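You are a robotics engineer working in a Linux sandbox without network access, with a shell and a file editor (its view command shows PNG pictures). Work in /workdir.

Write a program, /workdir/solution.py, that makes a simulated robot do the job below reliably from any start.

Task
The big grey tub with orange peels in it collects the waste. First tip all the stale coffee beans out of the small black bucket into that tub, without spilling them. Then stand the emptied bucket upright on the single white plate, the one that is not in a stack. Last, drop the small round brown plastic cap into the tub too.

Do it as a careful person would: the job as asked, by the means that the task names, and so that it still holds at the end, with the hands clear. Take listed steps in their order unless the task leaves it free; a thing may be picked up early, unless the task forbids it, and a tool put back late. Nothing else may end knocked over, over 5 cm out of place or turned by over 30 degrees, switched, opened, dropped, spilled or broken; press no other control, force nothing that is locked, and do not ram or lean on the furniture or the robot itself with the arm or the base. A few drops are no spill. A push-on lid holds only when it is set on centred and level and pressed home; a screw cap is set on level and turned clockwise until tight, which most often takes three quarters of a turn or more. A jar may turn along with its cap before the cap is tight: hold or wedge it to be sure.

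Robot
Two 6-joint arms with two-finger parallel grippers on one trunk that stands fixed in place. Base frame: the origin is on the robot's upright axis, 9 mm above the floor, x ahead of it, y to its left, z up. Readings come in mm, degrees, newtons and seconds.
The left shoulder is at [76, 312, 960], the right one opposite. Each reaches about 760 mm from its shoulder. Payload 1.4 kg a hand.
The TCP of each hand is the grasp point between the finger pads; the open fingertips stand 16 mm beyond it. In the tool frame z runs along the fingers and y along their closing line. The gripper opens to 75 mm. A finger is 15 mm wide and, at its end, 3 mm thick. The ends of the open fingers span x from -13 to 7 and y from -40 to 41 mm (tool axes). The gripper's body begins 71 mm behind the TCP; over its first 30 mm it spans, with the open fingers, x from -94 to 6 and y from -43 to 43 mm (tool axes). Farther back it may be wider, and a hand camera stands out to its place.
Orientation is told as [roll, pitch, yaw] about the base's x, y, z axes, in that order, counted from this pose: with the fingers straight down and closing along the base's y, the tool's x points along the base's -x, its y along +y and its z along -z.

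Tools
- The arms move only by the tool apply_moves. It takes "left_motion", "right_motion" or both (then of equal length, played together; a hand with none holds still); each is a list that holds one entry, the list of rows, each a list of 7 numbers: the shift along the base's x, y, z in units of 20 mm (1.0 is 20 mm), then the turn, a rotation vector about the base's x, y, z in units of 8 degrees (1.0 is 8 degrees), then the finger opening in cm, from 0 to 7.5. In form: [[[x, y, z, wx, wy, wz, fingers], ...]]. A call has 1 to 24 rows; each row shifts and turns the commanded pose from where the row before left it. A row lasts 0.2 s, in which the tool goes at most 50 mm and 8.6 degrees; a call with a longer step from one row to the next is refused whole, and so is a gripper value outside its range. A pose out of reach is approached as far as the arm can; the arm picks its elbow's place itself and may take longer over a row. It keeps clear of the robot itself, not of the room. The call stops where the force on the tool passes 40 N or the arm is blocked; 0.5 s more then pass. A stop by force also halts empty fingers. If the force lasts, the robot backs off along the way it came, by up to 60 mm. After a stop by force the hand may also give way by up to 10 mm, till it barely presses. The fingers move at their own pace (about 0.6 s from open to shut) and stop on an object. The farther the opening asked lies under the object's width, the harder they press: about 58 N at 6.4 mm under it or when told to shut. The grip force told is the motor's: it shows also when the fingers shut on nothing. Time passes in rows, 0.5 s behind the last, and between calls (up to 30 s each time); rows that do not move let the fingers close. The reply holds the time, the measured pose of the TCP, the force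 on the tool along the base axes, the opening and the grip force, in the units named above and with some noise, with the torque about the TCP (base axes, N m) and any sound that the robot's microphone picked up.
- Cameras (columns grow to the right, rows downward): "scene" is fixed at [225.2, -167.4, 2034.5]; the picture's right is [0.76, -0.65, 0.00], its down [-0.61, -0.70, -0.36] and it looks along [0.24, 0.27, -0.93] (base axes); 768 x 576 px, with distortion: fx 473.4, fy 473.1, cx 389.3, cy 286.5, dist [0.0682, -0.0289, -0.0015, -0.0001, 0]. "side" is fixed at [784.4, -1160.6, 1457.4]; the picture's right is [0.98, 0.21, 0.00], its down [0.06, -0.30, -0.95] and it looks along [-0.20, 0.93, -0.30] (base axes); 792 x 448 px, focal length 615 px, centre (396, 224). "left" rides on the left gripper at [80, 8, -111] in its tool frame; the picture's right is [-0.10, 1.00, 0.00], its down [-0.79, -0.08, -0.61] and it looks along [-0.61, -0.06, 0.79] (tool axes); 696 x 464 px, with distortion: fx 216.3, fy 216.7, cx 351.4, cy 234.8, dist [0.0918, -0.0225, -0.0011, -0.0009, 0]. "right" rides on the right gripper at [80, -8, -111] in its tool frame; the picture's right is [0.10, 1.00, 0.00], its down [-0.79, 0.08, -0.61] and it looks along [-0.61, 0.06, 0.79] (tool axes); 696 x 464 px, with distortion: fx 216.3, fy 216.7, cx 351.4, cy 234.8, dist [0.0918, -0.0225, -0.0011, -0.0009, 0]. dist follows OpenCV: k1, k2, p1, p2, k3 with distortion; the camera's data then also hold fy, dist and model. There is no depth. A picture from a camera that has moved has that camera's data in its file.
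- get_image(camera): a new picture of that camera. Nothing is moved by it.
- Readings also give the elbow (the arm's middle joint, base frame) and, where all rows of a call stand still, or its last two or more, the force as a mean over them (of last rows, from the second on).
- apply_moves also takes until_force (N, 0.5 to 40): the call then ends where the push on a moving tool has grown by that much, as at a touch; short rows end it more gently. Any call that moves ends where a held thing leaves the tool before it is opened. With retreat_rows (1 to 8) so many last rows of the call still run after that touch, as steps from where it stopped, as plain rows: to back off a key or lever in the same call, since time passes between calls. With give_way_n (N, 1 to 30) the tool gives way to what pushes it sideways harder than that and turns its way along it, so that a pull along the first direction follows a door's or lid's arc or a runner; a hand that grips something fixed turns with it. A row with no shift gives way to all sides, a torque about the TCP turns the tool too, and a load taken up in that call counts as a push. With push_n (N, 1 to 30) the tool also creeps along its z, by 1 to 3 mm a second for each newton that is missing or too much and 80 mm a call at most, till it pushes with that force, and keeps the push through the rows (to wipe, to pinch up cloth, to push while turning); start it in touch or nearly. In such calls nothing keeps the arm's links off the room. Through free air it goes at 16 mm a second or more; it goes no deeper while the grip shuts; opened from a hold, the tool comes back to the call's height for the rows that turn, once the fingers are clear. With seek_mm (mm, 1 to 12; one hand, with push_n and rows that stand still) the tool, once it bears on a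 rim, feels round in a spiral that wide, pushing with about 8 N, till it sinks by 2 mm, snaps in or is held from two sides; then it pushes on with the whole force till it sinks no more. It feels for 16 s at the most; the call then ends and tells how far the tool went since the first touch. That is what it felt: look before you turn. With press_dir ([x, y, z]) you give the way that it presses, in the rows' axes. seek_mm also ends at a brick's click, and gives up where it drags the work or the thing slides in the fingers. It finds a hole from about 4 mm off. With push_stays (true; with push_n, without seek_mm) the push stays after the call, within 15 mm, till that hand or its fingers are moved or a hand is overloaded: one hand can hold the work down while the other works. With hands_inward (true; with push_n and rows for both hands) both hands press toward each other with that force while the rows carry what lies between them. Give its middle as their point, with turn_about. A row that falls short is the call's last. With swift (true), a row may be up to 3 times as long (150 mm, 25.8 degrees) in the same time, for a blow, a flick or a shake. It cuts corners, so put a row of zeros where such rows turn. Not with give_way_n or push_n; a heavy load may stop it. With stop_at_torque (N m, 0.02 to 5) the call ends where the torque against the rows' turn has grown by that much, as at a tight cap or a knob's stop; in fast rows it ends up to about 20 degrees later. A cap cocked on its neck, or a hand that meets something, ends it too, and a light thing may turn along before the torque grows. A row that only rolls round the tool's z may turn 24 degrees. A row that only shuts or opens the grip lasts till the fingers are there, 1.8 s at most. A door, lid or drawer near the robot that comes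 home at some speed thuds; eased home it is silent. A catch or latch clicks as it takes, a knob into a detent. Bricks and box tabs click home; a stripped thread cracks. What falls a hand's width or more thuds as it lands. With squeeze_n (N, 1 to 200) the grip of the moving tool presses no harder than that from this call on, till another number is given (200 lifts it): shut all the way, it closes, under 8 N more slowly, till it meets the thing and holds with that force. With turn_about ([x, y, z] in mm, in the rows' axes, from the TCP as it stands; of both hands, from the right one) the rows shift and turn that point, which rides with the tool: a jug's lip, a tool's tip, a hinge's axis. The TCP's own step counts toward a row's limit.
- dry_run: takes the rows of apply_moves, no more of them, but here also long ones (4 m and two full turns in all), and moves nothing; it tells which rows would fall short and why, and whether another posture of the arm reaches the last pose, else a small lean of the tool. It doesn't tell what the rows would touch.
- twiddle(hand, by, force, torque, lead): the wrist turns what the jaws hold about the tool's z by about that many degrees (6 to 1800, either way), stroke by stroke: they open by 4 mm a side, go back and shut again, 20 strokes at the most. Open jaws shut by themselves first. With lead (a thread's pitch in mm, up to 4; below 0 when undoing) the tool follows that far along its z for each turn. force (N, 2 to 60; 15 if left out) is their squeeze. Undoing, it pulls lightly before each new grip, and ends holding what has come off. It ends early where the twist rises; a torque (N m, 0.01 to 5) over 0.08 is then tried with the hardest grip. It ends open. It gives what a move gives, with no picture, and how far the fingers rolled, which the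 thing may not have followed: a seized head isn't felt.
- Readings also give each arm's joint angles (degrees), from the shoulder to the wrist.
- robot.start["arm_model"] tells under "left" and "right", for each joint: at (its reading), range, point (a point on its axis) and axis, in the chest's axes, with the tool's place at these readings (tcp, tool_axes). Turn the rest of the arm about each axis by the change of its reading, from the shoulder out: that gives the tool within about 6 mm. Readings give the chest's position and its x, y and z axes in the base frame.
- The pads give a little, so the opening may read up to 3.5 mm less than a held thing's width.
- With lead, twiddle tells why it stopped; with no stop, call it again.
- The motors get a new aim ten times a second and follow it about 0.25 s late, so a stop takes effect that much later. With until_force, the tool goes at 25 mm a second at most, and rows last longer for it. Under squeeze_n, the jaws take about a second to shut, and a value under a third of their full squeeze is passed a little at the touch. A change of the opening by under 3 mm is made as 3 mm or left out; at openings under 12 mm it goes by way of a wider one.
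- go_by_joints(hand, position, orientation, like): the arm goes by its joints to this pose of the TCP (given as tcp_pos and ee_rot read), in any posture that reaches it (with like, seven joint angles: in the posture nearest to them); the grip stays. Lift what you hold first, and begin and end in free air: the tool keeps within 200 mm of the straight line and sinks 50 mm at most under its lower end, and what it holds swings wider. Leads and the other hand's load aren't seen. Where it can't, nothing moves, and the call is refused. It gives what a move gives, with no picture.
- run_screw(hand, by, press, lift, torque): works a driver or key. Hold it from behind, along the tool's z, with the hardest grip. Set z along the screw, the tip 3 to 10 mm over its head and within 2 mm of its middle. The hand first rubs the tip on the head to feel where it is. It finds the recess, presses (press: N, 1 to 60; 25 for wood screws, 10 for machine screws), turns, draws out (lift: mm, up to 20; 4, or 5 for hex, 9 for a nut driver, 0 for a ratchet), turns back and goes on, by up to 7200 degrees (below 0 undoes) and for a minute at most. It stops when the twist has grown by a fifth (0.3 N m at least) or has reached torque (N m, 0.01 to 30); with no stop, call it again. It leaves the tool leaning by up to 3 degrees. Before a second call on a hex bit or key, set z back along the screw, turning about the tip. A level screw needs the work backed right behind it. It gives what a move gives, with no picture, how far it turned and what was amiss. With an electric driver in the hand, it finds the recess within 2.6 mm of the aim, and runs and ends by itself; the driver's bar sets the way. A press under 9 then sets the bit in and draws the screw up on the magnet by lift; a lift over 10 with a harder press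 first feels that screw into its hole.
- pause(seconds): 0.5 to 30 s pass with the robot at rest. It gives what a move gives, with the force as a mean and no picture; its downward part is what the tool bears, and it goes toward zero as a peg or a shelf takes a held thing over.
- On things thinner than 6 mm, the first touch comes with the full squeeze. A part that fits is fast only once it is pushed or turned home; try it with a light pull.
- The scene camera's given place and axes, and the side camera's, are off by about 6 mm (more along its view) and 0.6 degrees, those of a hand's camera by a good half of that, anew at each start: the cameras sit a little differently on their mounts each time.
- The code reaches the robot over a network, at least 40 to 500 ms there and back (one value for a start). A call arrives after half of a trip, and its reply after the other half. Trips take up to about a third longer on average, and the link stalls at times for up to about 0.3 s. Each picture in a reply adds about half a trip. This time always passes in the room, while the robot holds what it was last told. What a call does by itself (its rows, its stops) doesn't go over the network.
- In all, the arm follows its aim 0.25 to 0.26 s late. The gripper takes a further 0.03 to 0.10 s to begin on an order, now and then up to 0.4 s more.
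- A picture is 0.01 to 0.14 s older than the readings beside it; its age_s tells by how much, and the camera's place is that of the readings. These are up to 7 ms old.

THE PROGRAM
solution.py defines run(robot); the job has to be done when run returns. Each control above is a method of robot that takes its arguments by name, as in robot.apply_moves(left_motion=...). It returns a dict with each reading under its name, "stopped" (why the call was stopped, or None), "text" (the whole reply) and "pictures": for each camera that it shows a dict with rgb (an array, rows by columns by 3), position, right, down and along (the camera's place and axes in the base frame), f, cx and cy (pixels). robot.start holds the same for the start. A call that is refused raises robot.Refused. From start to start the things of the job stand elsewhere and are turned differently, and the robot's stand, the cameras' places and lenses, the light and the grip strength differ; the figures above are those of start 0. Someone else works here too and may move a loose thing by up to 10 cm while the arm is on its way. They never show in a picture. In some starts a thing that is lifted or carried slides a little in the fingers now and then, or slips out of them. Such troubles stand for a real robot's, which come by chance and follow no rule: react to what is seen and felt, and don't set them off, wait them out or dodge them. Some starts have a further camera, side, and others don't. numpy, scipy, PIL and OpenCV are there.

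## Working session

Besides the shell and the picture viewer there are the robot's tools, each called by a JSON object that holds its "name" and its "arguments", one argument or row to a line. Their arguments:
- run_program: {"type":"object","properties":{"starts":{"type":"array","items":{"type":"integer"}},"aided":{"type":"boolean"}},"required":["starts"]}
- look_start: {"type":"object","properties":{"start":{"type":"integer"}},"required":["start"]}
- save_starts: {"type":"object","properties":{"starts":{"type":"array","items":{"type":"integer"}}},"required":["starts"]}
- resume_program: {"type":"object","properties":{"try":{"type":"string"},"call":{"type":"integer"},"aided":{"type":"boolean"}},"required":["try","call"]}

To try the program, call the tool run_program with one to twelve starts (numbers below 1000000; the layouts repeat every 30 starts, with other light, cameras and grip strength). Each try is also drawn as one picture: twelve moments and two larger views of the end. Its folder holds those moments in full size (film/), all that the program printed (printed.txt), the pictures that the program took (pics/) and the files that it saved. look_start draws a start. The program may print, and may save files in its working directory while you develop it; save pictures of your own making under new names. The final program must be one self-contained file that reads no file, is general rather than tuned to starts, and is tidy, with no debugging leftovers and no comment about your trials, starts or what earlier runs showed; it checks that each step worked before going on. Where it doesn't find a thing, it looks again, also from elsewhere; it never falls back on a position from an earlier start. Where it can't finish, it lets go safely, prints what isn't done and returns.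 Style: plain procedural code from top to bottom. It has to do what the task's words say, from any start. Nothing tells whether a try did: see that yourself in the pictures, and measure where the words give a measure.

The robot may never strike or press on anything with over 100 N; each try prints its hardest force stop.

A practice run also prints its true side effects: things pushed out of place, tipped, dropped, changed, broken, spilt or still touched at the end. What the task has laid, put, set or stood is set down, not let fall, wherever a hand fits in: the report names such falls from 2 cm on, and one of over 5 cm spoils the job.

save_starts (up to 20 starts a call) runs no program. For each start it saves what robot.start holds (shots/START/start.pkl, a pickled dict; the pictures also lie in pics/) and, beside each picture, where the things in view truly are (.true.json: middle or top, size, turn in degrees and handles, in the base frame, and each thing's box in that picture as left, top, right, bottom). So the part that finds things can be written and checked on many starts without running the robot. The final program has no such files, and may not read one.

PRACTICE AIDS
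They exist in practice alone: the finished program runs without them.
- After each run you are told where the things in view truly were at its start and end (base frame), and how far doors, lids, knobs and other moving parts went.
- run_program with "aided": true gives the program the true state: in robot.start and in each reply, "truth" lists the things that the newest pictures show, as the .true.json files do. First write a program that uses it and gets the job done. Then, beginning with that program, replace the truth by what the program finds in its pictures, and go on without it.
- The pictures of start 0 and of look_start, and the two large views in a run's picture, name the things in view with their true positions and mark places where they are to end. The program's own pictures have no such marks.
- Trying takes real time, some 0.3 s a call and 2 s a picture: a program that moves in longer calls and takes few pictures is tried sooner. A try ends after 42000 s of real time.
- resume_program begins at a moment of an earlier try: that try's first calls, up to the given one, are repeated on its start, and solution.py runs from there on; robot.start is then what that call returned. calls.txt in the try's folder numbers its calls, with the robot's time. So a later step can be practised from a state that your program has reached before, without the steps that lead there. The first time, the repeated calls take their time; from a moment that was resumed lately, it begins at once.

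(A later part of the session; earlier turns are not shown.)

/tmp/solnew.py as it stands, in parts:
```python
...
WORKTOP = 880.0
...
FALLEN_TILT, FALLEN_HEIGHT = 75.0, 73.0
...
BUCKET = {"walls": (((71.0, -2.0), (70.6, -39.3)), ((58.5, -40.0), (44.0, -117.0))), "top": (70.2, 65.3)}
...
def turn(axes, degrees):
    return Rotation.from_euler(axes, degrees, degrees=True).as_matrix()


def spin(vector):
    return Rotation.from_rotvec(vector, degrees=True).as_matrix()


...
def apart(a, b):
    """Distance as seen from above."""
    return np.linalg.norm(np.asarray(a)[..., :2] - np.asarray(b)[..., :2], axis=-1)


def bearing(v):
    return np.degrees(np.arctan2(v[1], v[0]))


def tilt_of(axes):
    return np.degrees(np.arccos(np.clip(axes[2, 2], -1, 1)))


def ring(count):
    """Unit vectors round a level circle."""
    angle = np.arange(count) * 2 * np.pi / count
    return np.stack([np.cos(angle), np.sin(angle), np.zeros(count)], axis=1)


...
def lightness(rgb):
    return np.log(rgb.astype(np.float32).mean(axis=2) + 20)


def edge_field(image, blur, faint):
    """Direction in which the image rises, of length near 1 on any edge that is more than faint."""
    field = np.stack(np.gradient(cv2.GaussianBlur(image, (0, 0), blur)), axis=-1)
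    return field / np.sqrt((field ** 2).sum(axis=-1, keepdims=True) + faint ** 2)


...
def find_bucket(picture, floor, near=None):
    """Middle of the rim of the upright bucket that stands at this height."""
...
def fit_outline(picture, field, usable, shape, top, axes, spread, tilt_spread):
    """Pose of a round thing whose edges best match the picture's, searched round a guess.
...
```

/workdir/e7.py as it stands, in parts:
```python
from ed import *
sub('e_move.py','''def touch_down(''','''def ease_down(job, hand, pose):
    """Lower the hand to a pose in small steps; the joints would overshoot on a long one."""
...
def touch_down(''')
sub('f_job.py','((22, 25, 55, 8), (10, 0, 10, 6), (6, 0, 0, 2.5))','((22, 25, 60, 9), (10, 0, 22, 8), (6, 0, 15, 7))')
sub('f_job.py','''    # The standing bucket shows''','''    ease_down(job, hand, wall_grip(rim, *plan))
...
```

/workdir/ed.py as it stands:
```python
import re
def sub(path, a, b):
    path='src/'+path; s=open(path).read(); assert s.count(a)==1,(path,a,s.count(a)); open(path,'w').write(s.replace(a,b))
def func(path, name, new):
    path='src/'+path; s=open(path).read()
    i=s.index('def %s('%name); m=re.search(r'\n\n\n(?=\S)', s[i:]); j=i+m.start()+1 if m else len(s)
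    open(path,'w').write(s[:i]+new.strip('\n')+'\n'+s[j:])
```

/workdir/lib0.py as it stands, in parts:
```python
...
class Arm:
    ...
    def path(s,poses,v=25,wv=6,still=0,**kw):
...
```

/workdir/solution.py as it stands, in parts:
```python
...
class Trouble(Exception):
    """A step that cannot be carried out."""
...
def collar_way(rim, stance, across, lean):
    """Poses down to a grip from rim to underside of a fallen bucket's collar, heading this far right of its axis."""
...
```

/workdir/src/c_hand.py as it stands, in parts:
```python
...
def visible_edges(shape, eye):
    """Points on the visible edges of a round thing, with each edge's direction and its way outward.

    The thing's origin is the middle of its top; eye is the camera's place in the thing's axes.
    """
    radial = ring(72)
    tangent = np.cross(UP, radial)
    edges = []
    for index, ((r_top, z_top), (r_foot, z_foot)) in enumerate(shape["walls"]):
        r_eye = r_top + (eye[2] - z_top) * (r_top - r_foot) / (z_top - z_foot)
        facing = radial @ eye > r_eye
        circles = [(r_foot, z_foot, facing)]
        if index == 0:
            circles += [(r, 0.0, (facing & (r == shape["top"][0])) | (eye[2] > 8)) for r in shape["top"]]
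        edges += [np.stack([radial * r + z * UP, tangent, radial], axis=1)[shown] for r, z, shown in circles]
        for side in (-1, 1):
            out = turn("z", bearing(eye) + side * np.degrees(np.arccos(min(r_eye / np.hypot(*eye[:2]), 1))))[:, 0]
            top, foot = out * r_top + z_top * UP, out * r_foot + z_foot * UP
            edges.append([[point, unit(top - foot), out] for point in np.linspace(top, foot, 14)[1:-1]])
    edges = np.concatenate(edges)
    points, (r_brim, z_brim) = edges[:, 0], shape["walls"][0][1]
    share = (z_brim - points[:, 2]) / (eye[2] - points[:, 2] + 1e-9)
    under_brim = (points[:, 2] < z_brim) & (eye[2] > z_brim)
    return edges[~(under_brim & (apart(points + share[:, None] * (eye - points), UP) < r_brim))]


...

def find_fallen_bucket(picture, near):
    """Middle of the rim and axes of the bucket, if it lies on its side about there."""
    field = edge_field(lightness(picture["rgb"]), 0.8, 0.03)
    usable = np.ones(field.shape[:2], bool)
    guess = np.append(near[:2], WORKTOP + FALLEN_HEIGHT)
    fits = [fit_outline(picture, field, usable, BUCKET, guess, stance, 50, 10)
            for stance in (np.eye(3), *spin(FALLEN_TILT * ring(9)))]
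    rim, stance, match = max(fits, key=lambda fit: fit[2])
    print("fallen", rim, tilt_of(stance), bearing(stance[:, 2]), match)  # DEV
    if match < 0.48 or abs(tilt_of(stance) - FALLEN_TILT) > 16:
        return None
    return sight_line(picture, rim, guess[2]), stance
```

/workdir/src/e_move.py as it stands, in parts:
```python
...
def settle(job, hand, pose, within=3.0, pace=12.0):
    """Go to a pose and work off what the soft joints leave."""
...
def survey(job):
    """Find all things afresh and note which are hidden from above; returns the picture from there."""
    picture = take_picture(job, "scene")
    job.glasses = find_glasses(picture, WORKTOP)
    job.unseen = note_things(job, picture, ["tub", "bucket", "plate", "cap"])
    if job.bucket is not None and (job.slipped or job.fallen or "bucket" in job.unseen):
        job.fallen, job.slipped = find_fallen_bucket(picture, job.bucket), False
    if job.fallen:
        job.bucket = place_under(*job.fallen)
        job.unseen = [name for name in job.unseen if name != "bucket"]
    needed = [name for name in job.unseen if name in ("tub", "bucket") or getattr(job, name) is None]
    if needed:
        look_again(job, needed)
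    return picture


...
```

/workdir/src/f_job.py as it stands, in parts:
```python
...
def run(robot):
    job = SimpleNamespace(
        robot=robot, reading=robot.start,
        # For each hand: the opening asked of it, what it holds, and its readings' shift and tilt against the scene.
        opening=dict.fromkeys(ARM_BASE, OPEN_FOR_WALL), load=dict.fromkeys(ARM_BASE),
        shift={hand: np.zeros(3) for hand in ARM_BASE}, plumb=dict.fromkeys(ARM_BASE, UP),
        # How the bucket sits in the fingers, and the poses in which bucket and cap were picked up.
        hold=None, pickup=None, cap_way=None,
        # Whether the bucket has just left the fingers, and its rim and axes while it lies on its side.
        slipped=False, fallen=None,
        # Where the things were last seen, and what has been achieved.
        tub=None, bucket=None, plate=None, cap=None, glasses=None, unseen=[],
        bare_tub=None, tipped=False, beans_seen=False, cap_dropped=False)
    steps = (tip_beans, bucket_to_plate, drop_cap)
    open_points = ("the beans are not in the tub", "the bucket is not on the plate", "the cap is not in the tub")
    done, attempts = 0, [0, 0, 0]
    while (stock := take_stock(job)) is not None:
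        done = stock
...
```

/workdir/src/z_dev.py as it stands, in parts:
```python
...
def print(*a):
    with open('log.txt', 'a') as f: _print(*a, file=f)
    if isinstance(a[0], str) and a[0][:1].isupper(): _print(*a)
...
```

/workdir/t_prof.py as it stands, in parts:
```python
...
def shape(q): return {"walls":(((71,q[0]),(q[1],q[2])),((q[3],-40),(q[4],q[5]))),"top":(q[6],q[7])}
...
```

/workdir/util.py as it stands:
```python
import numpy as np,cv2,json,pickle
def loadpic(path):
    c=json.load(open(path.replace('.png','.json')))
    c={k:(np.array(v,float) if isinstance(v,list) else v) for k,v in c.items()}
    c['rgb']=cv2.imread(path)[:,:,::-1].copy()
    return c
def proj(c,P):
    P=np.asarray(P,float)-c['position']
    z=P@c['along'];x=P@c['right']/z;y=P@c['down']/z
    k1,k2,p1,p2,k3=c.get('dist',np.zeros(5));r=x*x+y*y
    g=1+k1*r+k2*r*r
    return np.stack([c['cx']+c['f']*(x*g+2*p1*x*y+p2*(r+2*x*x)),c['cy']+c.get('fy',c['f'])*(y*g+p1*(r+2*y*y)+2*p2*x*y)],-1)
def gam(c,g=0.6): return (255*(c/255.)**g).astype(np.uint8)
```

```bash
cd /workdir && cat t_fallen2.py; echo ------; cat hack_fall.txt; echo -----; cat build.py; ls runs | tail -20; nproc
```

```text
import glob,sys,time
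sys.path.insert(0,'/tmp')
from solnew import *
from util import loadpic,gam
from multiprocessing import Pool
def ff(picture,near):
    field = edge_field(lightness(picture["rgb"]), 0.8, 0.03)
    usable = np.ones(field.shape[:2], bool)
    guess = np.append(near[:2], WORKTOP + FALLEN_HEIGHT)
    fits = [fit_outline(picture, field, usable, BUCKET, guess, stance, 50, 10) for stance in (np.eye(3), *spin(FALLEN_TILT * ring(9)))]
    rim, stance, match = max(fits, key=lambda fit: fit[2])
    return round(float(match),2),round(tilt_of(stance)),round(rim[2]),round(apart(rim,near))
def one(d):
    fs=sorted(glob.glob(d+'/pics/*_scene.png'));b=find_bucket(loadpic(fs[1]),880.)
    return d[5:],ff(loadpic(fs[-1]),b+([60,0,0] if '431' in d else 0))
if __name__=='__main__':
    print(Pool(2).map(one,sorted(glob.glob('runs/*_start431'))+sorted(glob.glob('runs/03[89]*'))))
------


_fetch_bucket = fetch_bucket
def fetch_bucket(job, hand):
    depth = _fetch_bucket(job, hand)
    if hand not in SEEN:
        SEEN.add(hand)
        rng = np.random.default_rng(int(job.plate[0] * 7 + abs(job.plate[1])) + len(SEEN))
        tcp, axes = pose_of(job, hand)
        ahead = unit(np.cross(axes[:, 1], UP))
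        yaw = rng.uniform(-10, 25) if hand == 'left' else rng.uniform(-20, 15)
        t = turn('z', yaw) @ spin(-52 * ahead) @ axes
        a, b = bucket_points((tcp, axes), job.hold), bucket_points((tcp, t), job.hold)
        d = a.mean(axis=0) - b.mean(axis=0) + [0, -35 if hand == 'left' else -10, 0]; d[2] = a[:, 2].min() - b[:, 2].min() + 5
        move(job, hand, [(tcp + d + 15 * UP, t), (tcp + d, t)], 8, 4)
        set_fingers(job, hand, 75)
        move(job, hand, [(tcp + d + 45 * (t @ job.hold[1])[:, 2] - 30 * ahead, t), (tcp + 90 * UP - 70 * ahead, axes)], 20)
        set_fingers(job, hand, 0)
        take_picture(job, 'scene')
        raise Trouble('test drop %s %s' % (hand, dev_truth(job.last, 'table bin')[:2]))
    return depth
-----
import glob,sys
final=len(sys.argv)>1
s=''.join(open(f).read() for f in sorted(glob.glob('src/*.py')) if not(final and 'z_dev' in f))
if final: s=''.join(l for l in s.splitlines(True) if '# DEV' not in l)
open('solution.py','w').write(s)
040_start1224
040_start1226
040_start1228
040_start271819
040_start355108
040_start58490
040_start640022
040_start812339
040_start907775
041_start232
042_start232
043_start232
044_start232
045_start232
046_start0
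046_start11
046_start15
046_start23
046_start4
046_start7
2
```

```bash
cd /workdir && cp solution.py /tmp/solnew.py && cat > t_fallen2.py <<'E'
import glob,sys,time
sys.path.insert(0,'/tmp')
from solnew import *
from util import loadpic,gam
from multiprocessing import Pool
def ff(picture,near):
    field = edge_field(lightness(picture["rgb"]), 0.8, 0.03)
    usable = np.ones(field.shape[:2], bool)
    guess = np.append(near[:2], WORKTOP + FALLEN_HEIGHT)
    fits = [fit_outline(picture, field, usable, BUCKET, guess, stance, 50, 10) for stance in (np.eye(3), *spin(FALLEN_TILT * ring(9)))]
    rim, stance, match = max(fits, key=lambda fit: fit[2])
    return round(float(match),2),round(tilt_of(stance)),round(rim[2]),round(apart(rim,near))
def one(d):
    fs=sorted(glob.glob(d+'/pics/*_scene.png'))
    b=None
    for f in fs[:4]:
        b=find_bucket(loadpic(f),880.)
        if b is not None: break
    if b is None: return d[5:],None
    t=time.time()
    r=ff(loadpic(fs[-1]),b+([60,0,0] if '431' in d else 0))
    return d[5:],r,round(time.time()-t)
if __name__=='__main__':
    for r in Pool(2).imap(one,sorted(glob.glob('runs/*_start431'))+sorted(glob.glob('runs/03[89]*'))): print(r,flush=True)
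E
OMP_NUM_THREADS=1 timeout 550 python3 t_fallen2.py
```

```text
('026_start431', (0.37, 60, 863, 15), 8)
('027_start431', (0.68, 25, 972, 65), 8)
('028_start431', (0.35, 74, 875, 338), 8)
('029_start431', (0.7, 30, 937, 33), 7)
('038_start902', (0.3, 17, 901, 312), 7)
('038_start903', (0.68, 28, 949, 267), 7)
('038_start908', (0.69, 1, 1013, 279), 8)
('038_start911', (0.61, 41, 963, 293), 8)
('038_start914', (0.72, 30, 995, 220), 7)
('038_start918', (0.53, 58, 970, 273), 7)
('038_start919', (0.67, 27, 982, 260), 7)
('038_start920', (0.61, 45, 942, 285), 8)
('038_start922', (0.73, 4, 1012, 228), 8)
('038_start925', (0.35, 97, 1002, 309), 8)
('038_start927', (0.76, 7, 983, 296), 8)
('038_start929', (0.69, 26, 1038, 301), 8)
('039_start1200', (0.57, 44, 965, 316), 8)
('039_start1201', (0.75, 2, 992, 237), 8)
('039_start1204', (0.72, 1, 1006, 272), 8)
('039_start1205', (0.44, 56, 873, 280), 8)
('039_start1206', (0.33, 80, 904, 235), 7)
('039_start1207', (0.3, 92, 1000, 253), 7)
('039_start1209', (0.75, 19, 969, 264), 7)
('039_start1210', (0.38, 84, 773, 230), 7)
('039_start1212', (0.76, 16, 979, 248), 8)
('039_start1213', (0.73, 1, 1002, 256), 7)
('039_start1215', (0.74, 10, 978, 283), 7)
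('039_start1216', (0.72, 1, 1005, 232), 7)
```

```bash
cd /workdir && cat > t_fallen3.py <<'E'
import glob,sys,time
sys.path.insert(0,'/tmp')
from solnew import *
from util import loadpic,gam
from multiprocessing import Pool
def ff(picture,near):
    field = edge_field(lightness(picture["rgb"]), 0.8, 0.03)
    usable = np.ones(field.shape[:2], bool)
    guess = np.append(near[:2], WORKTOP + FALLEN_HEIGHT)
    fits = [fit_outline(picture, field, usable, BUCKET, guess, stance, 50, 10) for stance in (np.eye(3), *spin(FALLEN_TILT * ring(9)))]
    rim, stance, match = max(fits, key=lambda fit: fit[2])
    fallen=max([f[2] for f in fits if abs(tilt_of(f[1])-75)<16]+[0])
    return round(float(match),2),round(tilt_of(stance)),round(float(fallen),2)
def one(d):
    fs=sorted(glob.glob(d+'/pics/*_scene.png'))
    out=[]
    for f in (fs[1],fs[-1]):
        p=loadpic(f);b=find_bucket(p,880.)
        out.append(None if b is None else ff(p,b))
    return d[5:],out
if __name__=='__main__':
    for r in Pool(2).imap(one,sorted(glob.glob('runs/03[89]*')+glob.glob('runs/040*'))): print(r,flush=True)
E
OMP_NUM_THREADS=1 timeout 570 python3 t_fallen3.py
```

```text
('038_start902', [(0.68, 28, 0.25), (0.68, 22, 0.0)])
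('038_start903', [(0.62, 36, 0.0), (0.72, 4, 0.34)])
('038_start908', [(0.69, 19, 0.27), (0.68, 3, 0.0)])
('038_start911', [(0.66, 31, 0.28), (0.7, 25, 0.37)])
('038_start914', [(0.68, 28, 0.0), (0.72, 27, 0.33)])
('038_start918', [(0.7, 22, 0.0), (0.72, 22, 0.3)])
('038_start919', [(0.68, 28, 0.33), (0.71, 10, 0.33)])
('038_start920', [(0.67, 27, 0.0), (0.69, 6, 0.0)])
('038_start922', [(0.7, 15, 0.33), (0.72, 20, 0.0)])
('038_start925', [(0.73, 27, 0.31), (0.72, 22, 0.0)])
('038_start927', [(0.65, 36, 0.25), (0.76, 4, 0.32)])
('038_start929', [(0.74, 32, 0.32), (0.69, 18, 0.0)])
('039_start1200', [(0.65, 29, 0.31), (0.71, 34, 0.0)])
('039_start1201', [(0.7, 18, 0.36), (0.72, 2, 0.0)])
('039_start1204', [(0.68, 16, 0.0), (0.68, 2, 0.25)])
('039_start1205', [(0.71, 33, 0.42), (0.75, 34, 0.36)])
('039_start1206', [(0.7, 37, 0.31), (0.74, 21, 0.31)])
('039_start1207', [(0.64, 32, 0.0), (0.65, 3, 0.26)])
('039_start1209', [(0.7, 18, 0.32), (0.76, 10, 0.31)])
('039_start1210', [(0.64, 29, 0.0), (0.76, 10, 0.3)])
('039_start1212', [(0.73, 8, 0.0), (0.76, 17, 0.31)])
('039_start1213', [(0.73, 30, 0.0), (0.71, 4, 0.0)])
('039_start1215', [(0.71, 9, 0.35), (0.74, 30, 0.32)])
('039_start1216', [(0.7, 34, 0.0), (0.69, 4, 0.33)])/tmp/solnew.py:274: RuntimeWarning: invalid value encountered in arccos
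  out = turn("z", bearing(eye) + side * np.degrees(np.arccos(min(r_eye / np.hypot(*eye[:2]), 1))))[:, 0]
/tmp/solnew.py:325: RuntimeWarning: invalid value encountered in cast
  u, v = np.moveaxis(np.clip(np.round(pixels), 0, last_pixel).astype(int), 2, 0)
multiprocessing.pool.RemoteTraceback: 
"""
Traceback (most recent call last):
  File "/workdir/t_fallen3.py", line 19, in one
    out.append(None if b is None else ff(p,b))
                                      ~~^^^^^
  File "/workdir/t_fallen3.py", line 10, in ff
    fits = [fit_outline(picture, field, usable, BUCKET, guess, stance, 50, 10) for stance in (np.eye(3), *spin(FALLEN_TILT * ring(9)))]
            ~~~~~~~~~~~^^^^^^^^^^^^^^^^^^^^^^^^^^^^^^^^^^^^^^^^^^^^^^^^^^^^^^^
  File "/tmp/solnew.py", line 326, in fit_outline
    shown = usable[v, u]
            ~~~~~~^^^^^^
IndexError: index -9223372036854775808 is out of bounds for axis 0 with size 576
"""

The above exception was the direct cause of the following exception:

Traceback (most recent call last):
  File "/workdir/t_fallen3.py", line 22, in <module>
    for r in Pool(2).imap(one,sorted(glob.glob('runs/03[89]*')+glob.glob('runs/040*'))): print(r,flush=True)
             ~~~~~~~~~~~~^^^^^^^^^^^^^^^^^^^^^^^^^^^^^^^^^^^^^^^^^^^^^^^^^^^^^^^^^^^^^^
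IndexError: index -9223372036854775808 is out of bounds for axis 0 with size 576
```

```bash
cd /workdir && python3 - <<'E'
from ed import *
sub('c_hand.py','''        for side in (-1, 1):
            out = turn("z", bearing(eye) + side * np.degrees(np.arccos(min(r_eye / np.hypot(*eye[:2]), 1))))[:, 0]
''','''        half_seen = np.degrees(np.arccos(np.clip(r_eye / np.hypot(*eye[:2]), -1, 1)))
        for side in (-1, 1):
            out = turn("z", bearing(eye) + side * half_seen)[:, 0]
''')
sub('c_hand.py','def find_fallen_bucket(picture, near):','def find_fallen_bucket(picture, near, least_match):')
sub('c_hand.py','if match < 0.48 or abs(tilt_of(stance) - FALLEN_TILT) > 16:','if match < least_match or abs(tilt_of(stance) - FALLEN_TILT) > 16 or apart(rim, near) > 220:')
sub('f_job.py','job.fallen, job.slipped = find_fallen_bucket(picture, job.bucket), False','job.fallen, job.slipped = find_fallen_bucket(picture, job.bucket, 0.38 if job.slipped else 0.48), False')
E
grep -n "def right_bucket" -A32 src/f_job.py; cat src/z_dev.py
```

```text
107:def right_bucket(job):
108-    """Grip the bucket that has fallen on its side across its collar, and stand it up again."""
109-    hand, across, lean = plan_collar_grip(job)
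110-    print("Righting", hand, across, lean, round(bearing(job.fallen[1][:, 2])))  # DEV
111-    rim, stance = job.fallen[0] + job.shift[hand], job.fallen[1]
112-    job.opening[hand] = OPEN_FOR_COLLAR
113-    reach_out(job, hand, collar_way(rim, stance, across, lean)[0])
114-    for stage, spread, least_match in ((1, 22, 0.45), (2, 10, 0.33)):
115-        rim, stance = sight_bucket(job, hand, rim, stance, spread, 3.5, least_match)
116-        way = collar_way(rim, stance, across, lean)
117-        settle(job, hand, way[stage], 6)
118-    job.shift[hand] = np.clip(rim - job.fallen[0], -35, 35)
119-    standing, *way_off = plan_righting(job, hand)
120-    touch_down(job, hand, way[-1])
121-    set_fingers(job, hand, 0, squeeze_n=200)
122-    if not 33 < width_of(job, hand) < 46:
123-        raise Trouble("the fingers do not shut cleanly on the bucket's collar")
124-    job.load[hand] = "collar"
125-    move(job, hand, [raised(pose_of(job, hand), 15, 45), raised(standing, 0, 45)], 10, 3)
126-    touch_down(job, hand, standing)
127-    set_fingers(job, hand, OPEN_FOR_COLLAR)
128-    job.load[hand] = None
129-    move(job, hand, way_off, 12)
130-
131-
132-# ---------------------------------------------------------------- handling the cap
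133-
134-def check_cap_held(job, hand):
135-    if not 12 < width_of(job, hand) < 46:
136-        raise Trouble("the cap is not in the fingers")
137-
138-
139-def pick_cap(job, hand):


import pickle
LOG = []
SEEN = set()
COUNT = [0]
np.set_printoptions(precision=1, suppress=True, linewidth=200)
_print = print
_out = []
def print(*a):
    with open('log.txt', 'a') as f: _print(*a, file=f)
    if isinstance(a[0], str) and a[0][:1].isupper(): _print(*a)
def dev_truth(r, name):
    t = [t for t in r.get('truth', []) if t['name'] == name]
    return (t[0]['centre'], t[0].get('tilt'), t[0].get('foot_top_z')) if t else ''
def dev_reply(job, hand):
    r = job.reading
    for k in r:
        if k not in job.robot.start and 'allow' not in k and 'mean' not in k and 'tcp' not in k and '_' not in k and 'chest' not in k and k != 'time': print('  !!', r['time'], k, r[k])
    if any(w in r['text'] for w in ('sound', 'heard', 'microphone')): print('  snd', r['time'], [l for l in r['text'].splitlines() if any(w in l for w in ('sound', 'heard', 'microphone'))])
def dev_err(job, hand, pose):
    q, Q = pose_of(job, hand); r = job.reading
    print('  mv', r['time'], hand, q, 'err', q - pose[0], Rotation.from_matrix(Q @ pose[1].T).as_rotvec(degrees=True), 'F', r[hand + '_wrist_force'], 'w', width_of(job, hand), np.round(r[hand + '_joint angles']).astype(int)[[0, 1, 3, 4, 5, 6]])
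def dev_picture(job, camera):
    r = job.robot.get_image(camera=camera)
    job.last = r
    print('  pic', camera, dev_truth(r, 'table bin'), dev_truth(r, 'lid'))
    return r['pictures'][camera]
def dev_found(job, name, found):
    print('found', name, found, [(n, round(float(v), 2)) for n, v, *_ in LOG[-2:]])
def dev_fit(job, hand, picture, name, top, axes, spread, tilt, found, found_axes, match):
    COUNT[0] += 1
    print('fit', COUNT[0], name, hand, found, 'moved', found - top, 'tilt', np.degrees(found_axes[:2, 2]), 'match %.2f' % match)
    im = (255 * (picture['rgb'][:, :, ::-1] / 255.) ** .65).astype(np.uint8).copy()
    for q, s in zip(*LOG[-1][2:]):
        if s: cv2.circle(im, tuple(q.round().astype(int)), 1, (0, 0, 255), -1)
    cv2.imwrite('fit%02d.jpg' % COUNT[0], im[::-1, ::-1])
    pickle.dump(dict(picture=picture, name=name, hand=hand, top=top, axes=axes, spread=spread, tilt=tilt, found=found, found_axes=found_axes, match=match, pose=pose_of(job, hand), width=width_of(job, hand)), open('fit%02d.pkl' % COUNT[0], 'wb'))
def dev_hold(job, hand, hold):
    print('hold', hand, hold[0], 'up', (hold[1][:, 2] * 100).round(), 'depth %.1f' % ((hold[0] - [6, 0, 16]) @ hold[1][:, 2]), 'w', width_of(job, hand))Traceback (most recent call last):
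  File "<stdin>", line 10, in <module>
  File "/workdir/ed.py", line 3, in sub
    path='src/'+path; s=open(path).read(); assert s.count(a)==1,(path,a,s.count(a)); open(path,'w').write(s.replace(a,b))
                                                  ^^^^^^^^^^^^^
AssertionError: ('src/f_job.py', 'job.fallen, job.slipped = find_fallen_bucket(picture, job.bucket), False', 0)
```

```bash
cd /workdir && python3 - <<'E'
from ed import *
sub('e_move.py','job.fallen, job.slipped = find_fallen_bucket(picture, job.bucket), False','job.fallen, job.slipped = find_fallen_bucket(picture, job.bucket, 0.38 if job.slipped else 0.48), False')
sub('f_job.py','''        way = collar_way(rim, stance, across, lean)
        settle(job, hand, way[stage], 6)
    job.shift[hand] = np.clip(rim - job.fallen[0], -35, 35)
''','''        if abs(tilt_of(stance) - FALLEN_TILT) > 20:
            raise Trouble("the bucket does not lie on its side")
        way = collar_way(rim, stance, across, lean)
        settle(job, hand, way[stage], 6)
    job.slipped, job.shift[hand] = True, np.clip(rim - job.fallen[0], -35, 35)
''')
sub('f_job.py','# Whether the bucket has just left the fingers, and its rim and axes while it lies on its side.','# Whether the bucket may have fallen over, and its rim and axes while it lies on its side.')
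E
sed -i 's/job\.slipped/job.upset/g; s/slipped=False/upset=False/' src/*.py; grep -n "upset" src/*.py; python3 build.py && cat hack_fall.txt >> solution.py && python3 -c "import solution"
```

```text
src/e_move.py:200:    if job.bucket is not None and (job.upset or job.fallen or "bucket" in job.unseen):
src/e_move.py:201:        job.fallen, job.upset = find_fallen_bucket(picture, job.bucket, 0.38 if job.upset else 0.48), False
src/f_job.py:120:    job.upset, job.shift[hand] = True, np.clip(rim - job.fallen[0], -35, 35)
src/f_job.py:280:            job.bucket, job.upset = place_under(tcp + axes @ job.hold[0], axes @ job.hold[1]), True
src/f_job.py:339:        upset=False, fallen=None,
```

{"name": "run_program", "arguments": {
  "starts": [0,2,9,13,17,26],
  "aided": true
}}

```text
start 0: the program ran to its end; ended at 228 s after 91 calls; force stops 0; side effects: table bin tipped; picture: runs/047_start0/film.png
truly, at the start (base frame, mm): table bin middle [611.0, 59.0, 930.0], turned 104.0 degrees; bussing tub middle [620.0, 341.0, 951.0], turned 179.0 degrees; breakfast plate middle [512.0, -237.0, 882.0], turned 86.0 degrees; lid middle [436.0, 53.0, 880.0], turned 89.0 degrees; squeezed orange peel middle [525.0, 352.0, 889.0], turned -101.0 degrees; clean bench fourth drawer middle [541.0, -572.0, 738.0], slid to 0.0 (shut 0.0, open 350.0); water-spotted glass middle [694.0, -288.0, 915.0], turned 89.0 degrees; clean bench third drawer middle [548.0, -22.0, 738.0], slid to 0.0 (shut 0.0, open 350.0); juice glass middle [696.0, -198.0, 915.0], turned 89.0 degrees; glass polisher switch middle [666.0, -534.0, 930.0], turned to -11.0 degrees (shut -11.0, open 11.0); squeezed orange peel middle [619.0, 321.0, 889.0], turned -141.0 degrees;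 clean bench second drawer middle [555.0, 528.0, 738.0], slid to 0.0 (shut 0.0, open 350.0)
truly, at the end (base frame, mm): table bin middle [605.0, 70.0, 929.0], turned 128.0 degrees; bussing tub middle [620.0, 341.0, 951.0], turned 179.0 degrees; breakfast plate middle [512.0, -237.0, 882.0], turned 86.0 degrees; lid middle [436.0, 53.0, 880.0], turned 89.0 degrees; squeezed orange peel middle [525.0, 352.0, 889.0], turned -101.0 degrees
truly, parts that move: clean bench fourth drawer slides from 0 (shut) to 350 (open) mm: 0 at the start, 0 to 0 on the way, 0 at the end; clean bench third drawer slides from 0 (shut) to 350 (open) mm: 0 at the start, 0 to 0 on the way, 0 at the end; glass polisher switch turns from -11 (shut) to 11 (open) degrees: -11 at the start, -11 to -11 on the way, -11 at the end; clean bench second drawer slides from 0 (shut) to 350 (open) mm: 0 at the start, 0 to 0 on the way, 0 at the end
Setback: test drop left ([632.0, 54.0, 929.0], 75)
Righting left 90 60 79
Setback: stopped in row 8 (left hand): the held thing left the tool; the commanded pose is now the measured one
Setback: the bucket is not to be seen
Setback: the bucket is not to be seen
Setback: the bucket is not to be seen
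Setback: the bucket is not to be seen
Not done: the beans are not in the tub; the bucket is not on the plate; the cap is not in the tub

start 2: the program ran to its end; ended at 513 s after 287 calls; force stops 0; side effects: none; picture: runs/047_start2/film.png
truly, at the start (base frame, mm): table bin middle [620.0, -84.0, 930.0], turned -86.0 degrees; bussing tub middle [692.0, 204.0, 951.0], turned 176.0 degrees; breakfast plate middle [474.0, -354.0, 882.0], turned 172.0 degrees; lid middle [490.0, -71.0, 880.0], turned 86.0 degrees; squeezed orange peel middle [598.0, 221.0, 889.0], turned -104.0 degrees; clean bench third drawer middle [551.0, -71.0, 738.0], slid to 0.0 (shut 0.0, open 350.0); clean bench second drawer middle [593.0, 477.0, 738.0], slid to 0.0 (shut 0.0, open 350.0); water-spotted glass middle [680.0, -346.0, 915.0], turned 86.0 degrees; juice glass middle [687.0, -256.0, 915.0], turned 86.0 degrees; clean bench fourth drawer middle [509.0, -619.0, 738.0], slid to 0.0 (shut 0.0, open 350.0); squeezed orange peel middle [690.0, 184.0, 889.0], turned -144.0 degrees; glass polisher switch middle [636.0, -589.0, 930.0], turned to -11.0 degrees (shut -11.0, open 11.0)
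truly, at the end (base frame, mm): table bin middle [475.0, -356.0, 938.0], turned -76.0 degrees; bussing tub middle [692.0, 204.0, 951.0], turned 176.0 degrees; breakfast plate middle [474.0, -354.0, 882.0], turned 172.0 degrees; lid middle [724.0, 218.0, 901.0], turned 111.0 degrees
truly, parts that move: clean bench third drawer slides from 0 (shut) to 350 (open) mm: 0 at the start, 0 to 0 on the way, 0 at the end; clean bench second drawer slides from 0 (shut) to 350 (open) mm: 0 at the start, 0 to 0 on the way, 0 at the end; clean bench fourth drawer slides from 0 (shut) to 350 (open) mm: 0 at the start, 0 to 0 on the way, 0 at the end; glass polisher switch turns from -11 (shut) to 11 (open) degrees: -11 at the start, -11 to -11 on the way, -11 at the end; polisher brush turns from 0 (shut) to 360 (open) degrees: 0 at the start, 0 to 0 on the way, 0 at the end
Setback: test drop left ([593.0, -63.0, 929.0], 75)
Righting right 74 50 59
Setback: the bucket is no longer where it was
Setback: the bucket is no longer where it was
Setback: the right hand is held up on its way
Righting right 90 45 79
Done.

start 9: the program ran to its end; ended at 310 s after 179 calls; force stops 0; side effects: none; picture: runs/047_start9/film.png
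truly, at the start (base frame, mm): table bin middle [555.0, -61.0, 935.0], turned -97.0 degrees; bussing tub middle [663.0, 236.0, 956.0], turned 166.0 degrees; breakfast plate middle [487.0, -302.0, 888.0], turned 93.0 degrees; lid middle [447.0, -55.0, 885.0], turned 83.0 degrees; squeezed orange peel middle [573.0, 269.0, 895.0], turned -114.0 degrees; clean bench third drawer middle [553.0, -116.0, 744.0], slid to 0.0 (shut 0.0, open 350.0); clean bench second drawer middle [618.0, 430.0, 744.0], slid to 0.0 (shut 0.0, open 350.0); juice glass middle [682.0, -306.0, 921.0], turned 83.0 degrees; water-spotted glass middle [671.0, -396.0, 921.0], turned 83.0 degrees; squeezed orange peel middle [658.0, 216.0, 895.0], turned -154.0 degrees; clean bench fourth drawer middle [488.0, -662.0, 744.0], slid to 0.0 (shut 0.0, open 350.0)
truly, at the end (base frame, mm): table bin middle [494.0, -299.0, 944.0], turned -104.0 degrees; bussing tub middle [663.0, 236.0, 956.0], turned 166.0 degrees; breakfast plate middle [489.0, -303.0, 888.0], turned 96.0 degrees; lid middle [686.0, 249.0, 908.0], turned 104.0 degrees
truly, parts that move: clean bench third drawer slides from 0 (shut) to 350 (open) mm: 0 at the start, 0 to 0 on the way, 0 at the end; clean bench second drawer slides from 0 (shut) to 350 (open) mm: 0 at the start, 0 to 0 on the way, 0 at the end; clean bench fourth drawer slides from 0 (shut) to 350 (open) mm: 0 at the start, 0 to 0 on the way, 0 at the end; glass polisher switch turns from -11 (shut) to 11 (open) degrees: -11 at the start, -11 to -11 on the way, -11 at the end; polisher brush turns from 0 (shut) to 360 (open) degrees: 0 at the start, 0 to 0 on the way, 0 at the end
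Setback: test drop left ([524.0, -117.0, 935.0], 0)
Setback: the right hand is held up on its way
Done.

start 13: the program ran to its end; ended at 548 s after 270 calls; force stops 0; side effects: none; picture: runs/047_start13/film.png
truly, at the start (base frame, mm): table bin middle [586.0, 31.0, 931.0], turned 98.0 degrees; bussing tub middle [644.0, 324.0, 952.0], turned -178.0 degrees; breakfast plate middle [551.0, -226.0, 883.0], turned -16.0 degrees; lid middle [473.0, 28.0, 881.0], turned 92.0 degrees; squeezed orange peel middle [549.0, 331.0, 890.0], turned -98.0 degrees; clean bench third drawer middle [588.0, -25.0, 739.0], slid to 0.0 (shut 0.0, open 350.0); clean bench fourth drawer middle [605.0, -575.0, 739.0], slid to 0.0 (shut 0.0, open 350.0); water-spotted glass middle [746.0, -284.0, 916.0], turned 92.0 degrees; clean bench second drawer middle [571.0, 525.0, 739.0], slid to 0.0 (shut 0.0, open 350.0); squeezed orange peel middle [645.0, 304.0, 890.0], turned -138.0 degrees; juice glass middle [743.0, -194.0, 916.0], turned 92.0 degrees
truly, at the end (base frame, mm): table bin middle [546.0, -222.0, 939.0], turned 20.0 degrees; bussing tub middle [644.0, 324.0, 952.0], turned -178.0 degrees; breakfast plate middle [551.0, -226.0, 883.0], turned -16.0 degrees; lid middle [670.0, 313.0, 911.0], turned 134.0 degrees; squeezed orange peel middle [549.0, 331.0, 890.0], turned -98.0 degrees
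truly, parts that move: clean bench third drawer slides from 0 (shut) to 350 (open) mm: 0 at the start, 0 to 0 on the way, 0 at the end; clean bench fourth drawer slides from 0 (shut) to 350 (open) mm: 0 at the start, 0 to 0 on the way, 0 at the end; clean bench second drawer slides from 0 (shut) to 350 (open) mm: 0 at the start, 0 to 0 on the way, 0 at the end; glass polisher switch turns from -11 (shut) to 11 (open) degrees: -11 at the start, -11 to -11 on the way, -11 at the end; polisher brush turns from 0 (shut) to 360 (open) degrees: 0 at the start, 0 to 0 on the way, 0 at the end
Setback: test drop left ([594.0, 39.0, 930.0], 75)
Righting left 90 65 91
Setback: the bucket is no longer where it was
Setback: the right hand is held up on its way
Done.

start 17: the program ran to its end; ended at 474 s after 229 calls; force stops 0; side effects: none; picture: runs/047_start17/film.png
truly, at the start (base frame, mm): table bin middle [609.0, 48.0, 937.0], turned 80.0 degrees; bussing tub middle [666.0, 335.0, 958.0], turned 177.0 degrees; breakfast plate middle [511.0, -241.0, 890.0], turned -141.0 degrees; lid middle [473.0, 54.0, 887.0], turned 87.0 degrees; squeezed orange peel middle [571.0, 350.0, 897.0], turned -103.0 degrees; clean bench fourth drawer middle [558.0, -556.0, 746.0], slid to 0.0 (shut 0.0, open 350.0); water-spotted glass middle [721.0, -277.0, 922.0], turned 87.0 degrees; clean bench third drawer middle [583.0, -6.0, 746.0], slid to 0.0 (shut 0.0, open 350.0); juice glass middle [725.0, -187.0, 922.0], turned 87.0 degrees; glass polisher switch middle [685.0, -521.0, 937.0], turned to -11.0 degrees (shut -11.0, open 11.0)
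truly, at the end (base frame, mm): table bin middle [520.0, -234.0, 946.0], turned 48.0 degrees; bussing tub middle [666.0, 335.0, 958.0], turned 177.0 degrees; breakfast plate middle [511.0, -241.0, 890.0], turned -141.0 degrees; lid middle [702.0, 350.0, 904.0], turned 145.0 degrees
truly, parts that move: clean bench fourth drawer slides from 0 (shut) to 350 (open) mm: 0 at the start, 0 to 0 on the way, 0 at the end; clean bench third drawer slides from 0 (shut) to 350 (open) mm: 0 at the start, 0 to 0 on the way, 0 at the end; glass polisher switch turns from -11 (shut) to 11 (open) degrees: -11 at the start, -11 to -11 on the way, -11 at the end; polisher brush turns from 0 (shut) to 360 (open) degrees: 0 at the start, 0 to 0 on the way, 0 at the end
Setback: test drop left ([648.0, 53.0, 936.0], 75)
Righting left 74 60 59
Setback: test drop right ([552.0, 72.0, 936.0], 75)
Righting right 90 70 131
Done.

start 26: the program ran to its end; ended at 357 s after 209 calls; force stops 0; side effects: none; picture: runs/047_start26/film.png
truly, at the start (base frame, mm): table bin middle [593.0, -22.0, 936.0], turned -1.0 degrees; bussing tub middle [662.0, 249.0, 957.0], turned -179.0 degrees; breakfast plate middle [441.0, -240.0, 889.0], turned 89.0 degrees; lid middle [486.0, -43.0, 886.0], turned 91.0 degrees; clean bench third drawer middle [562.0, -37.0, 744.0], slid to 0.0 (shut 0.0, open 350.0); water-spotted glass middle [715.0, -300.0, 921.0], turned 91.0 degrees; squeezed orange peel middle [567.0, 258.0, 895.0], turned -99.0 degrees; clean bench fourth drawer middle [568.0, -587.0, 744.0], slid to 0.0 (shut 0.0, open 350.0); juice glass middle [714.0, -210.0, 921.0], turned 91.0 degrees; clean bench second drawer middle [555.0, 513.0, 744.0],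 slid to 0.0 (shut 0.0, open 350.0)
truly, at the end (base frame, mm): table bin middle [446.0, -237.0, 944.0], turned 16.0 degrees; bussing tub middle [662.0, 249.0, 957.0], turned -179.0 degrees; breakfast plate middle [441.0, -240.0, 889.0], turned 89.0 degrees; lid middle [704.0, 244.0, 909.0], turned 119.0 degrees
truly, parts that move: clean bench third drawer slides from 0 (shut) to 350 (open) mm: 0 at the start, 0 to 0 on the way, 0 at the end; clean bench fourth drawer slides from 0 (shut) to 350 (open) mm: 0 at the start, 0 to 0 on the way, 0 at the end; clean bench second drawer slides from 0 (shut) to 350 (open) mm: 0 at the start, 0 to 0 on the way, 0 at the end; glass polisher switch turns from -11 (shut) to 11 (open) degrees: -11 at the start, -11 to -11 on the way, -11 at the end; eighth double wall unit light button slides from 0 (shut) to 2 (open) mm: -0 at the start, -0 to -0 on the way, -0 at the end; polisher brush turns from 0 (shut) to 360 (open) degrees: 0 at the start, 0 to 0 on the way, 0 at the end
Setback: test drop left ([636.0, -130.0, 936.0], 0)
Setback: the right hand is held up on its way
Done.
```

```bash
cd /workdir && sed -n '/Righting/,$p' runs/047_start0/log.txt | cut -c1-210 | head -50; echo; grep -B8 "held up" runs/047_start26/log.txt | cut -c1-200; ls runs/047_start0/pics | tail -32
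```

```text
Righting left 90 60 79
  mv 71.9 left [ 554.8   92.  1094.2] err [-5.1  0.8  1.4] [-0.3  0.1 -0.4] F [-4.5, 3.1, -2.6] w 74.7 [ 30  24  66  35 112   0]
  pic left ([632.0, 54.0, 929.0], 75, [823.0, 1034.0]) ([436.0, 53.0, 880.0], 0, [871.0, 889.0])
fit 5 bucket left [648.8 114.1 934.2] moved [-1.9  7.4 -8.1] tilt [12.6 53.8] match 0.61
  mv 75.3 left [ 635.1   83.  1040.5] err [1.3 0.5 2.3] [0.6 0.1 0.6] F [-9.3, 3.2, -2.9] w 74.7 [ 26  40  57  25 110  -7]
  pic left ([632.0, 54.0, 929.0], 75, [823.0, 1034.0]) ([436.0, 53.0, 880.0], 0, [871.0, 889.0])
fit 6 bucket left [652.3 113.6 938.8] moved [ 3.5 -0.5  4.6] tilt [12.5 53.5] match 0.62
  mv 77.6 left [ 668.2   73.5 1018.6] err [ 1.9 -0.9  3.4] [-0.8 -0.8  0.2] F [-14.4, 6.7, -4.4] w 74.7 [ 26  49  47  24 109  -7]
  mv 78.7 left [ 676.8   72.1 1012.6] err [0.8 0.  1.4] [-0.3 -0.3 -0.1] F [-5.9, 2.6, -0.9] w 74.7 [ 25  53  41  27 109  -8]
  mv 80.2 left [676.8  72.1 993.5] err [ 0.8  0.  -3.7] [ 0.4  0.6 -0.3] F [6.7, -3.6, 2.7] w 74.7 [ 25  53  44  24 108  -8]
   down 0 [0.8 0.  1.6] [2.5, -1.6, 1.5] ([632.0, 54.0, 929.0], 75, [823.0, 1034.0])
   down 0 [ 2.  -1.1 -3.7] [9.1, -3.5, 2.1] ([632.0, 54.0, 929.0], 75, [823.0, 1034.0])
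   down 0 [ 3.1 -1.1 -5.2] [0.0, -0.5, -0.2] ([632.0, 54.0, 929.0], 75, [823.0, 1034.0])
   down 1 [ 2.9 -1.6 -5.1] [9.1, -4.2, 2.1] ([632.0, 54.0, 929.0], 75, [823.0, 1034.0])
   down 2 [ 2.9 -1.2 -5.6] [4.7, -2.0, 1.8] ([632.0, 54.0, 929.0], 75, [823.0, 1034.0])
  fingers left 0 38.6 57.9 [678.   71.7 986.1]
  !! 89.5 stopped in row 8 (left hand) the held thing left the tool; the commanded pose is now the measured one
Setback: stopped in row 8 (left hand): the held thing left the tool; the commanded pose is now the measured one
  fingers left 44.0 44.3 0.1 [ 653.2   73.1 1012.5]
  mv 92.4 left [ 607.1   85.6 1085.3] err [  1.9  -1.5 -10.5] [ 0.6  1.1 -0.3] F [1.8, -1.6, -1.0] w 44.3 [ 28  34  56  31 112 -14]
  mv 99.4 left [ 237.   514.8 1171. ] err [-3.   0.3 11. ] [ 0.4 -0.8  1. ] F [0.6, -2.6, -5.6] w 44.3 [-51 -20  86  65  90   0]
  pic scene ([605.0, 70.0, 929.0], 75, [823.0, 1034.0]) ([436.0, 53.0, 880.0], 0, [871.0, 889.0])
found tub {'rim': array([ 623.,  344., 1040.]), 'yaw': np.float64(-1.5)} [('fit', 0.62), ('tub', 0.75)]
found bucket None [('tub', 0.75), ('bucket', 0.38)]
found plate [ 510. -232.  902.] [('bucket', 0.38), ('plate', 0.92)]
found cap [436.   58.  892.6] [('plate', 0.92), ('cap', 0.31)]
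fallen [633.2 132.4 924.1] 76.18535120055354 70.25985355111165 0.3675115248736213
  pic scene ([605.0, 70.0, 929.0], 75, [823.0, 1034.0]) ([436.0, 53.0, 880.0], 0, [871.0, 889.0])
found bucket None [('fit', 0.21), ('bucket', 0.36)]
  mv 114.5 left [ 377.6  155.  1159.5] err [ 0.4  2.9 -0.5] [-0.  -0.6  0.3] F [-4.3, 1.1, -7.4] w 44.3 [ 22  -1  71  69  81 -10]
  pic left ([605.0, 70.0, 929.0], 75, [823.0, 1034.0]) ([436.0, 53.0, 880.0], 0, [871.0, 889.0])
  pic left ([605.0, 70.0, 929.0], 75, [823.0, 1034.0]) ([436.0, 53.0, 880.0], 0, [871.0, 889.0])
fit 7 bucket left [656.2  19.7 895. ] moved [  25.8  -33.9 -103. ] tilt [-1.   0.7] match 0.36
fit 8 bucket left [668.2  11.5 897. ] moved [  37.8  -42.1 -101. ] tilt [ 4.5 -6.7] match 0.40
fit 9 bucket left [747.2 -46.5 748.7] moved [ 116.8 -100.1 -249.3] tilt [-0.9  4.9] match 0.42
  mv 121.1 left [ 236.1  509.7 1159.1] err [-3.9 -4.8 -0.9] [-0.4  0.4 -0.5] F [0.2, -1.3, -2.2] w 44.3 [-50 -22  89  65  90   0]
found bucket None [('fit', 0.42), ('bucket', 0.43)]
  mv 125.1 right [ 387.4 -181.4 1160.7] err [-1.5 -1.1  0.7] [-0.  -0.2 -0.3] F [-4.8, -1.8, -7.2] w 44.1 [18 -1 70 70 83 -8]
  pic right ([605.0, 70.0, 929.0], 75, [823.0, 1034.0]) ([436.0, 53.0, 880.0], 0, [871.0, 889.0])
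  pic right ([605.0, 70.0, 929.0], 75, [823.0, 1034.0]) ([436.0, 53.0, 880.0], 0, [871.0, 889.0])
fit 10 bucket right [606.7  78.8 909.7] moved [-23.7  25.2 -88.3] tilt [-5.3 -0. ] match 0.28
fit 11 bucket right [607.8  86.6 912.7] moved [-22.6  33.  -85.3] tilt [-17.3   2.2] match 0.36
fit 12 bucket right [594.5  60.7 894.8] moved [ -35.8    7.1 -103.2] tilt [-11.4 -22.6] match 0.41
  mv 131.2 right [ 239.4 -510.5 1160.2] err [-0.6  4.   0.2] [-0.1  0.2  0.3] F [0.6, 0.3, 1.5] w 44.1 [-49 -22  89  64  90   0]
found bucket None [('fit', 0.41), ('bucket', 0.4)]
Setback: the bucket is not to be seen
  pic scene ([605.0, 70.0, 929.0], 75, [823.0, 1034.0]) ([436.0, 53.0, 880.0], 0, [871.0, 889.0])
found tub {'rim': array([ 623.,  344., 1040.]), 'yaw': np.float64(-1.5)} [('bucket', 0.4), ('tub', 0.75)]
found bucket None [('tub', 0.75), ('bucket', 0.37)]
found plate [ 510. -232.  902.] [('bucket', 0.37), ('plate', 0.92)]

fit 29 bucket right [ 564.8  -91.3 1017.5] moved [8.  0.2 1.5] tilt [ 0.9 -1.1] match 0.62
hold right [-16.3  63.2  -5.4] up [-70.  -3. -72.] depth 29.0 w 10.9
  !! 228.3 right hand out of reach, approached as far as the arm can row 10 (row 10: the arm can't take that pose from this posture; short by 5.0 mm and 3.0 degrees)
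  mv 228.3 right [ 560.  -129.4 1044.4] err [  4.8 -18.   -8.8] [19.6  0.4  5.8] F [-4.0, -1.8, -1.3] w 10.9 [ 31  56  18  77 133   6]
  fingers right 75 74.6 0.1 [ 560.9 -129.  1046.4]
  !! 230.4 right hand out of reach, approached as far as the arm can row 1 (row 1: the arm can't take that pose from this posture; short by 15.0 mm and 4.0 degrees)
  mv 230.4 right [ 559.5 -128.2 1045. ] err [ 63.   36.9 -47.9] [-33.3  -1.1  -8.5] F [0.5, -1.7, -0.4] w 74.6 [ 31  56  16  77 135   6]
  !! 231.2 right hand out of reach, approached as far as the arm can row 1 (row 1: the arm can't take that pose from this posture; short by 17.0 mm and 0.0 degrees)
Setback: the right hand is held up on its way
079_left.json
079_left.png
080_left.json
080_left.png
084_right.json
084_right.png
085_right.json
085_right.png
088_scene.json
088_scene.png
089_scene.json
089_scene.png
091_left.json
091_left.png
092_left.json
092_left.png
096_right.json
096_right.png
097_right.json
097_right.png
100_scene.json
100_scene.png
101_scene.json
101_scene.png
103_left.json
103_left.png
104_left.json
104_left.png
108_right.json
108_right.png
109_right.json
109_right.png
```

View /workdir/runs/047_start0/film.png

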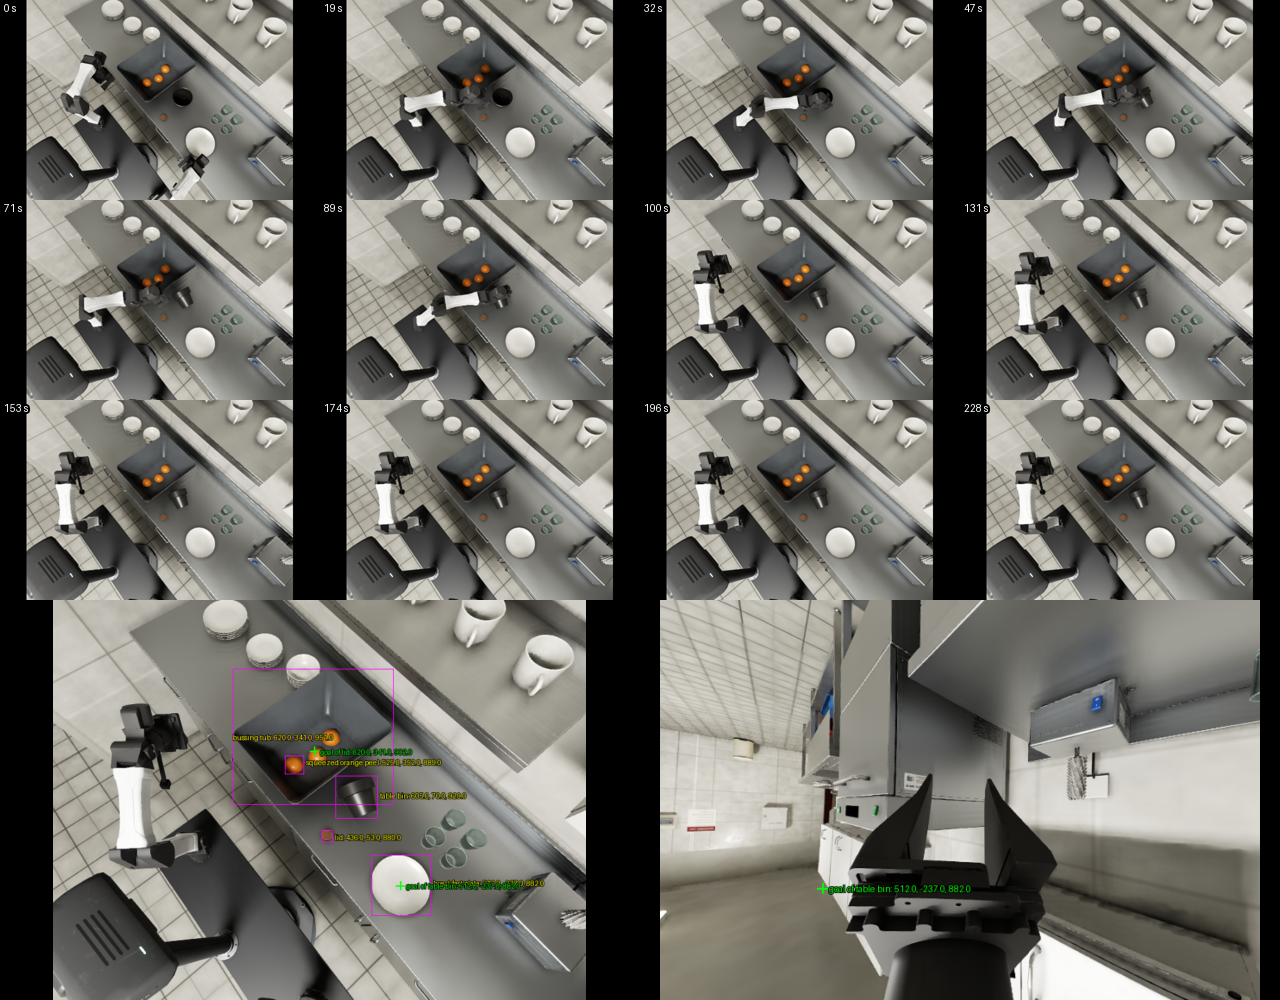

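```bash
cd /workdir && sed -i 's/0.38 if job.upset else 0.48/0.33 if job.upset else 0.48/' src/e_move.py && python3 build.py final && awk 'length>120' solution.py; grep -nE "DEV|LOG|dev_|pickle|open\(|truth" solution.py; python3 -c "import solution" && python3 -m pyflakes solution.py 2>/dev/null; wc -l solution.py; cp solution.py solution_v31.py; rm -rf src_bak7; cp -r src src_bak7
```

```text
1202 solution.py
```

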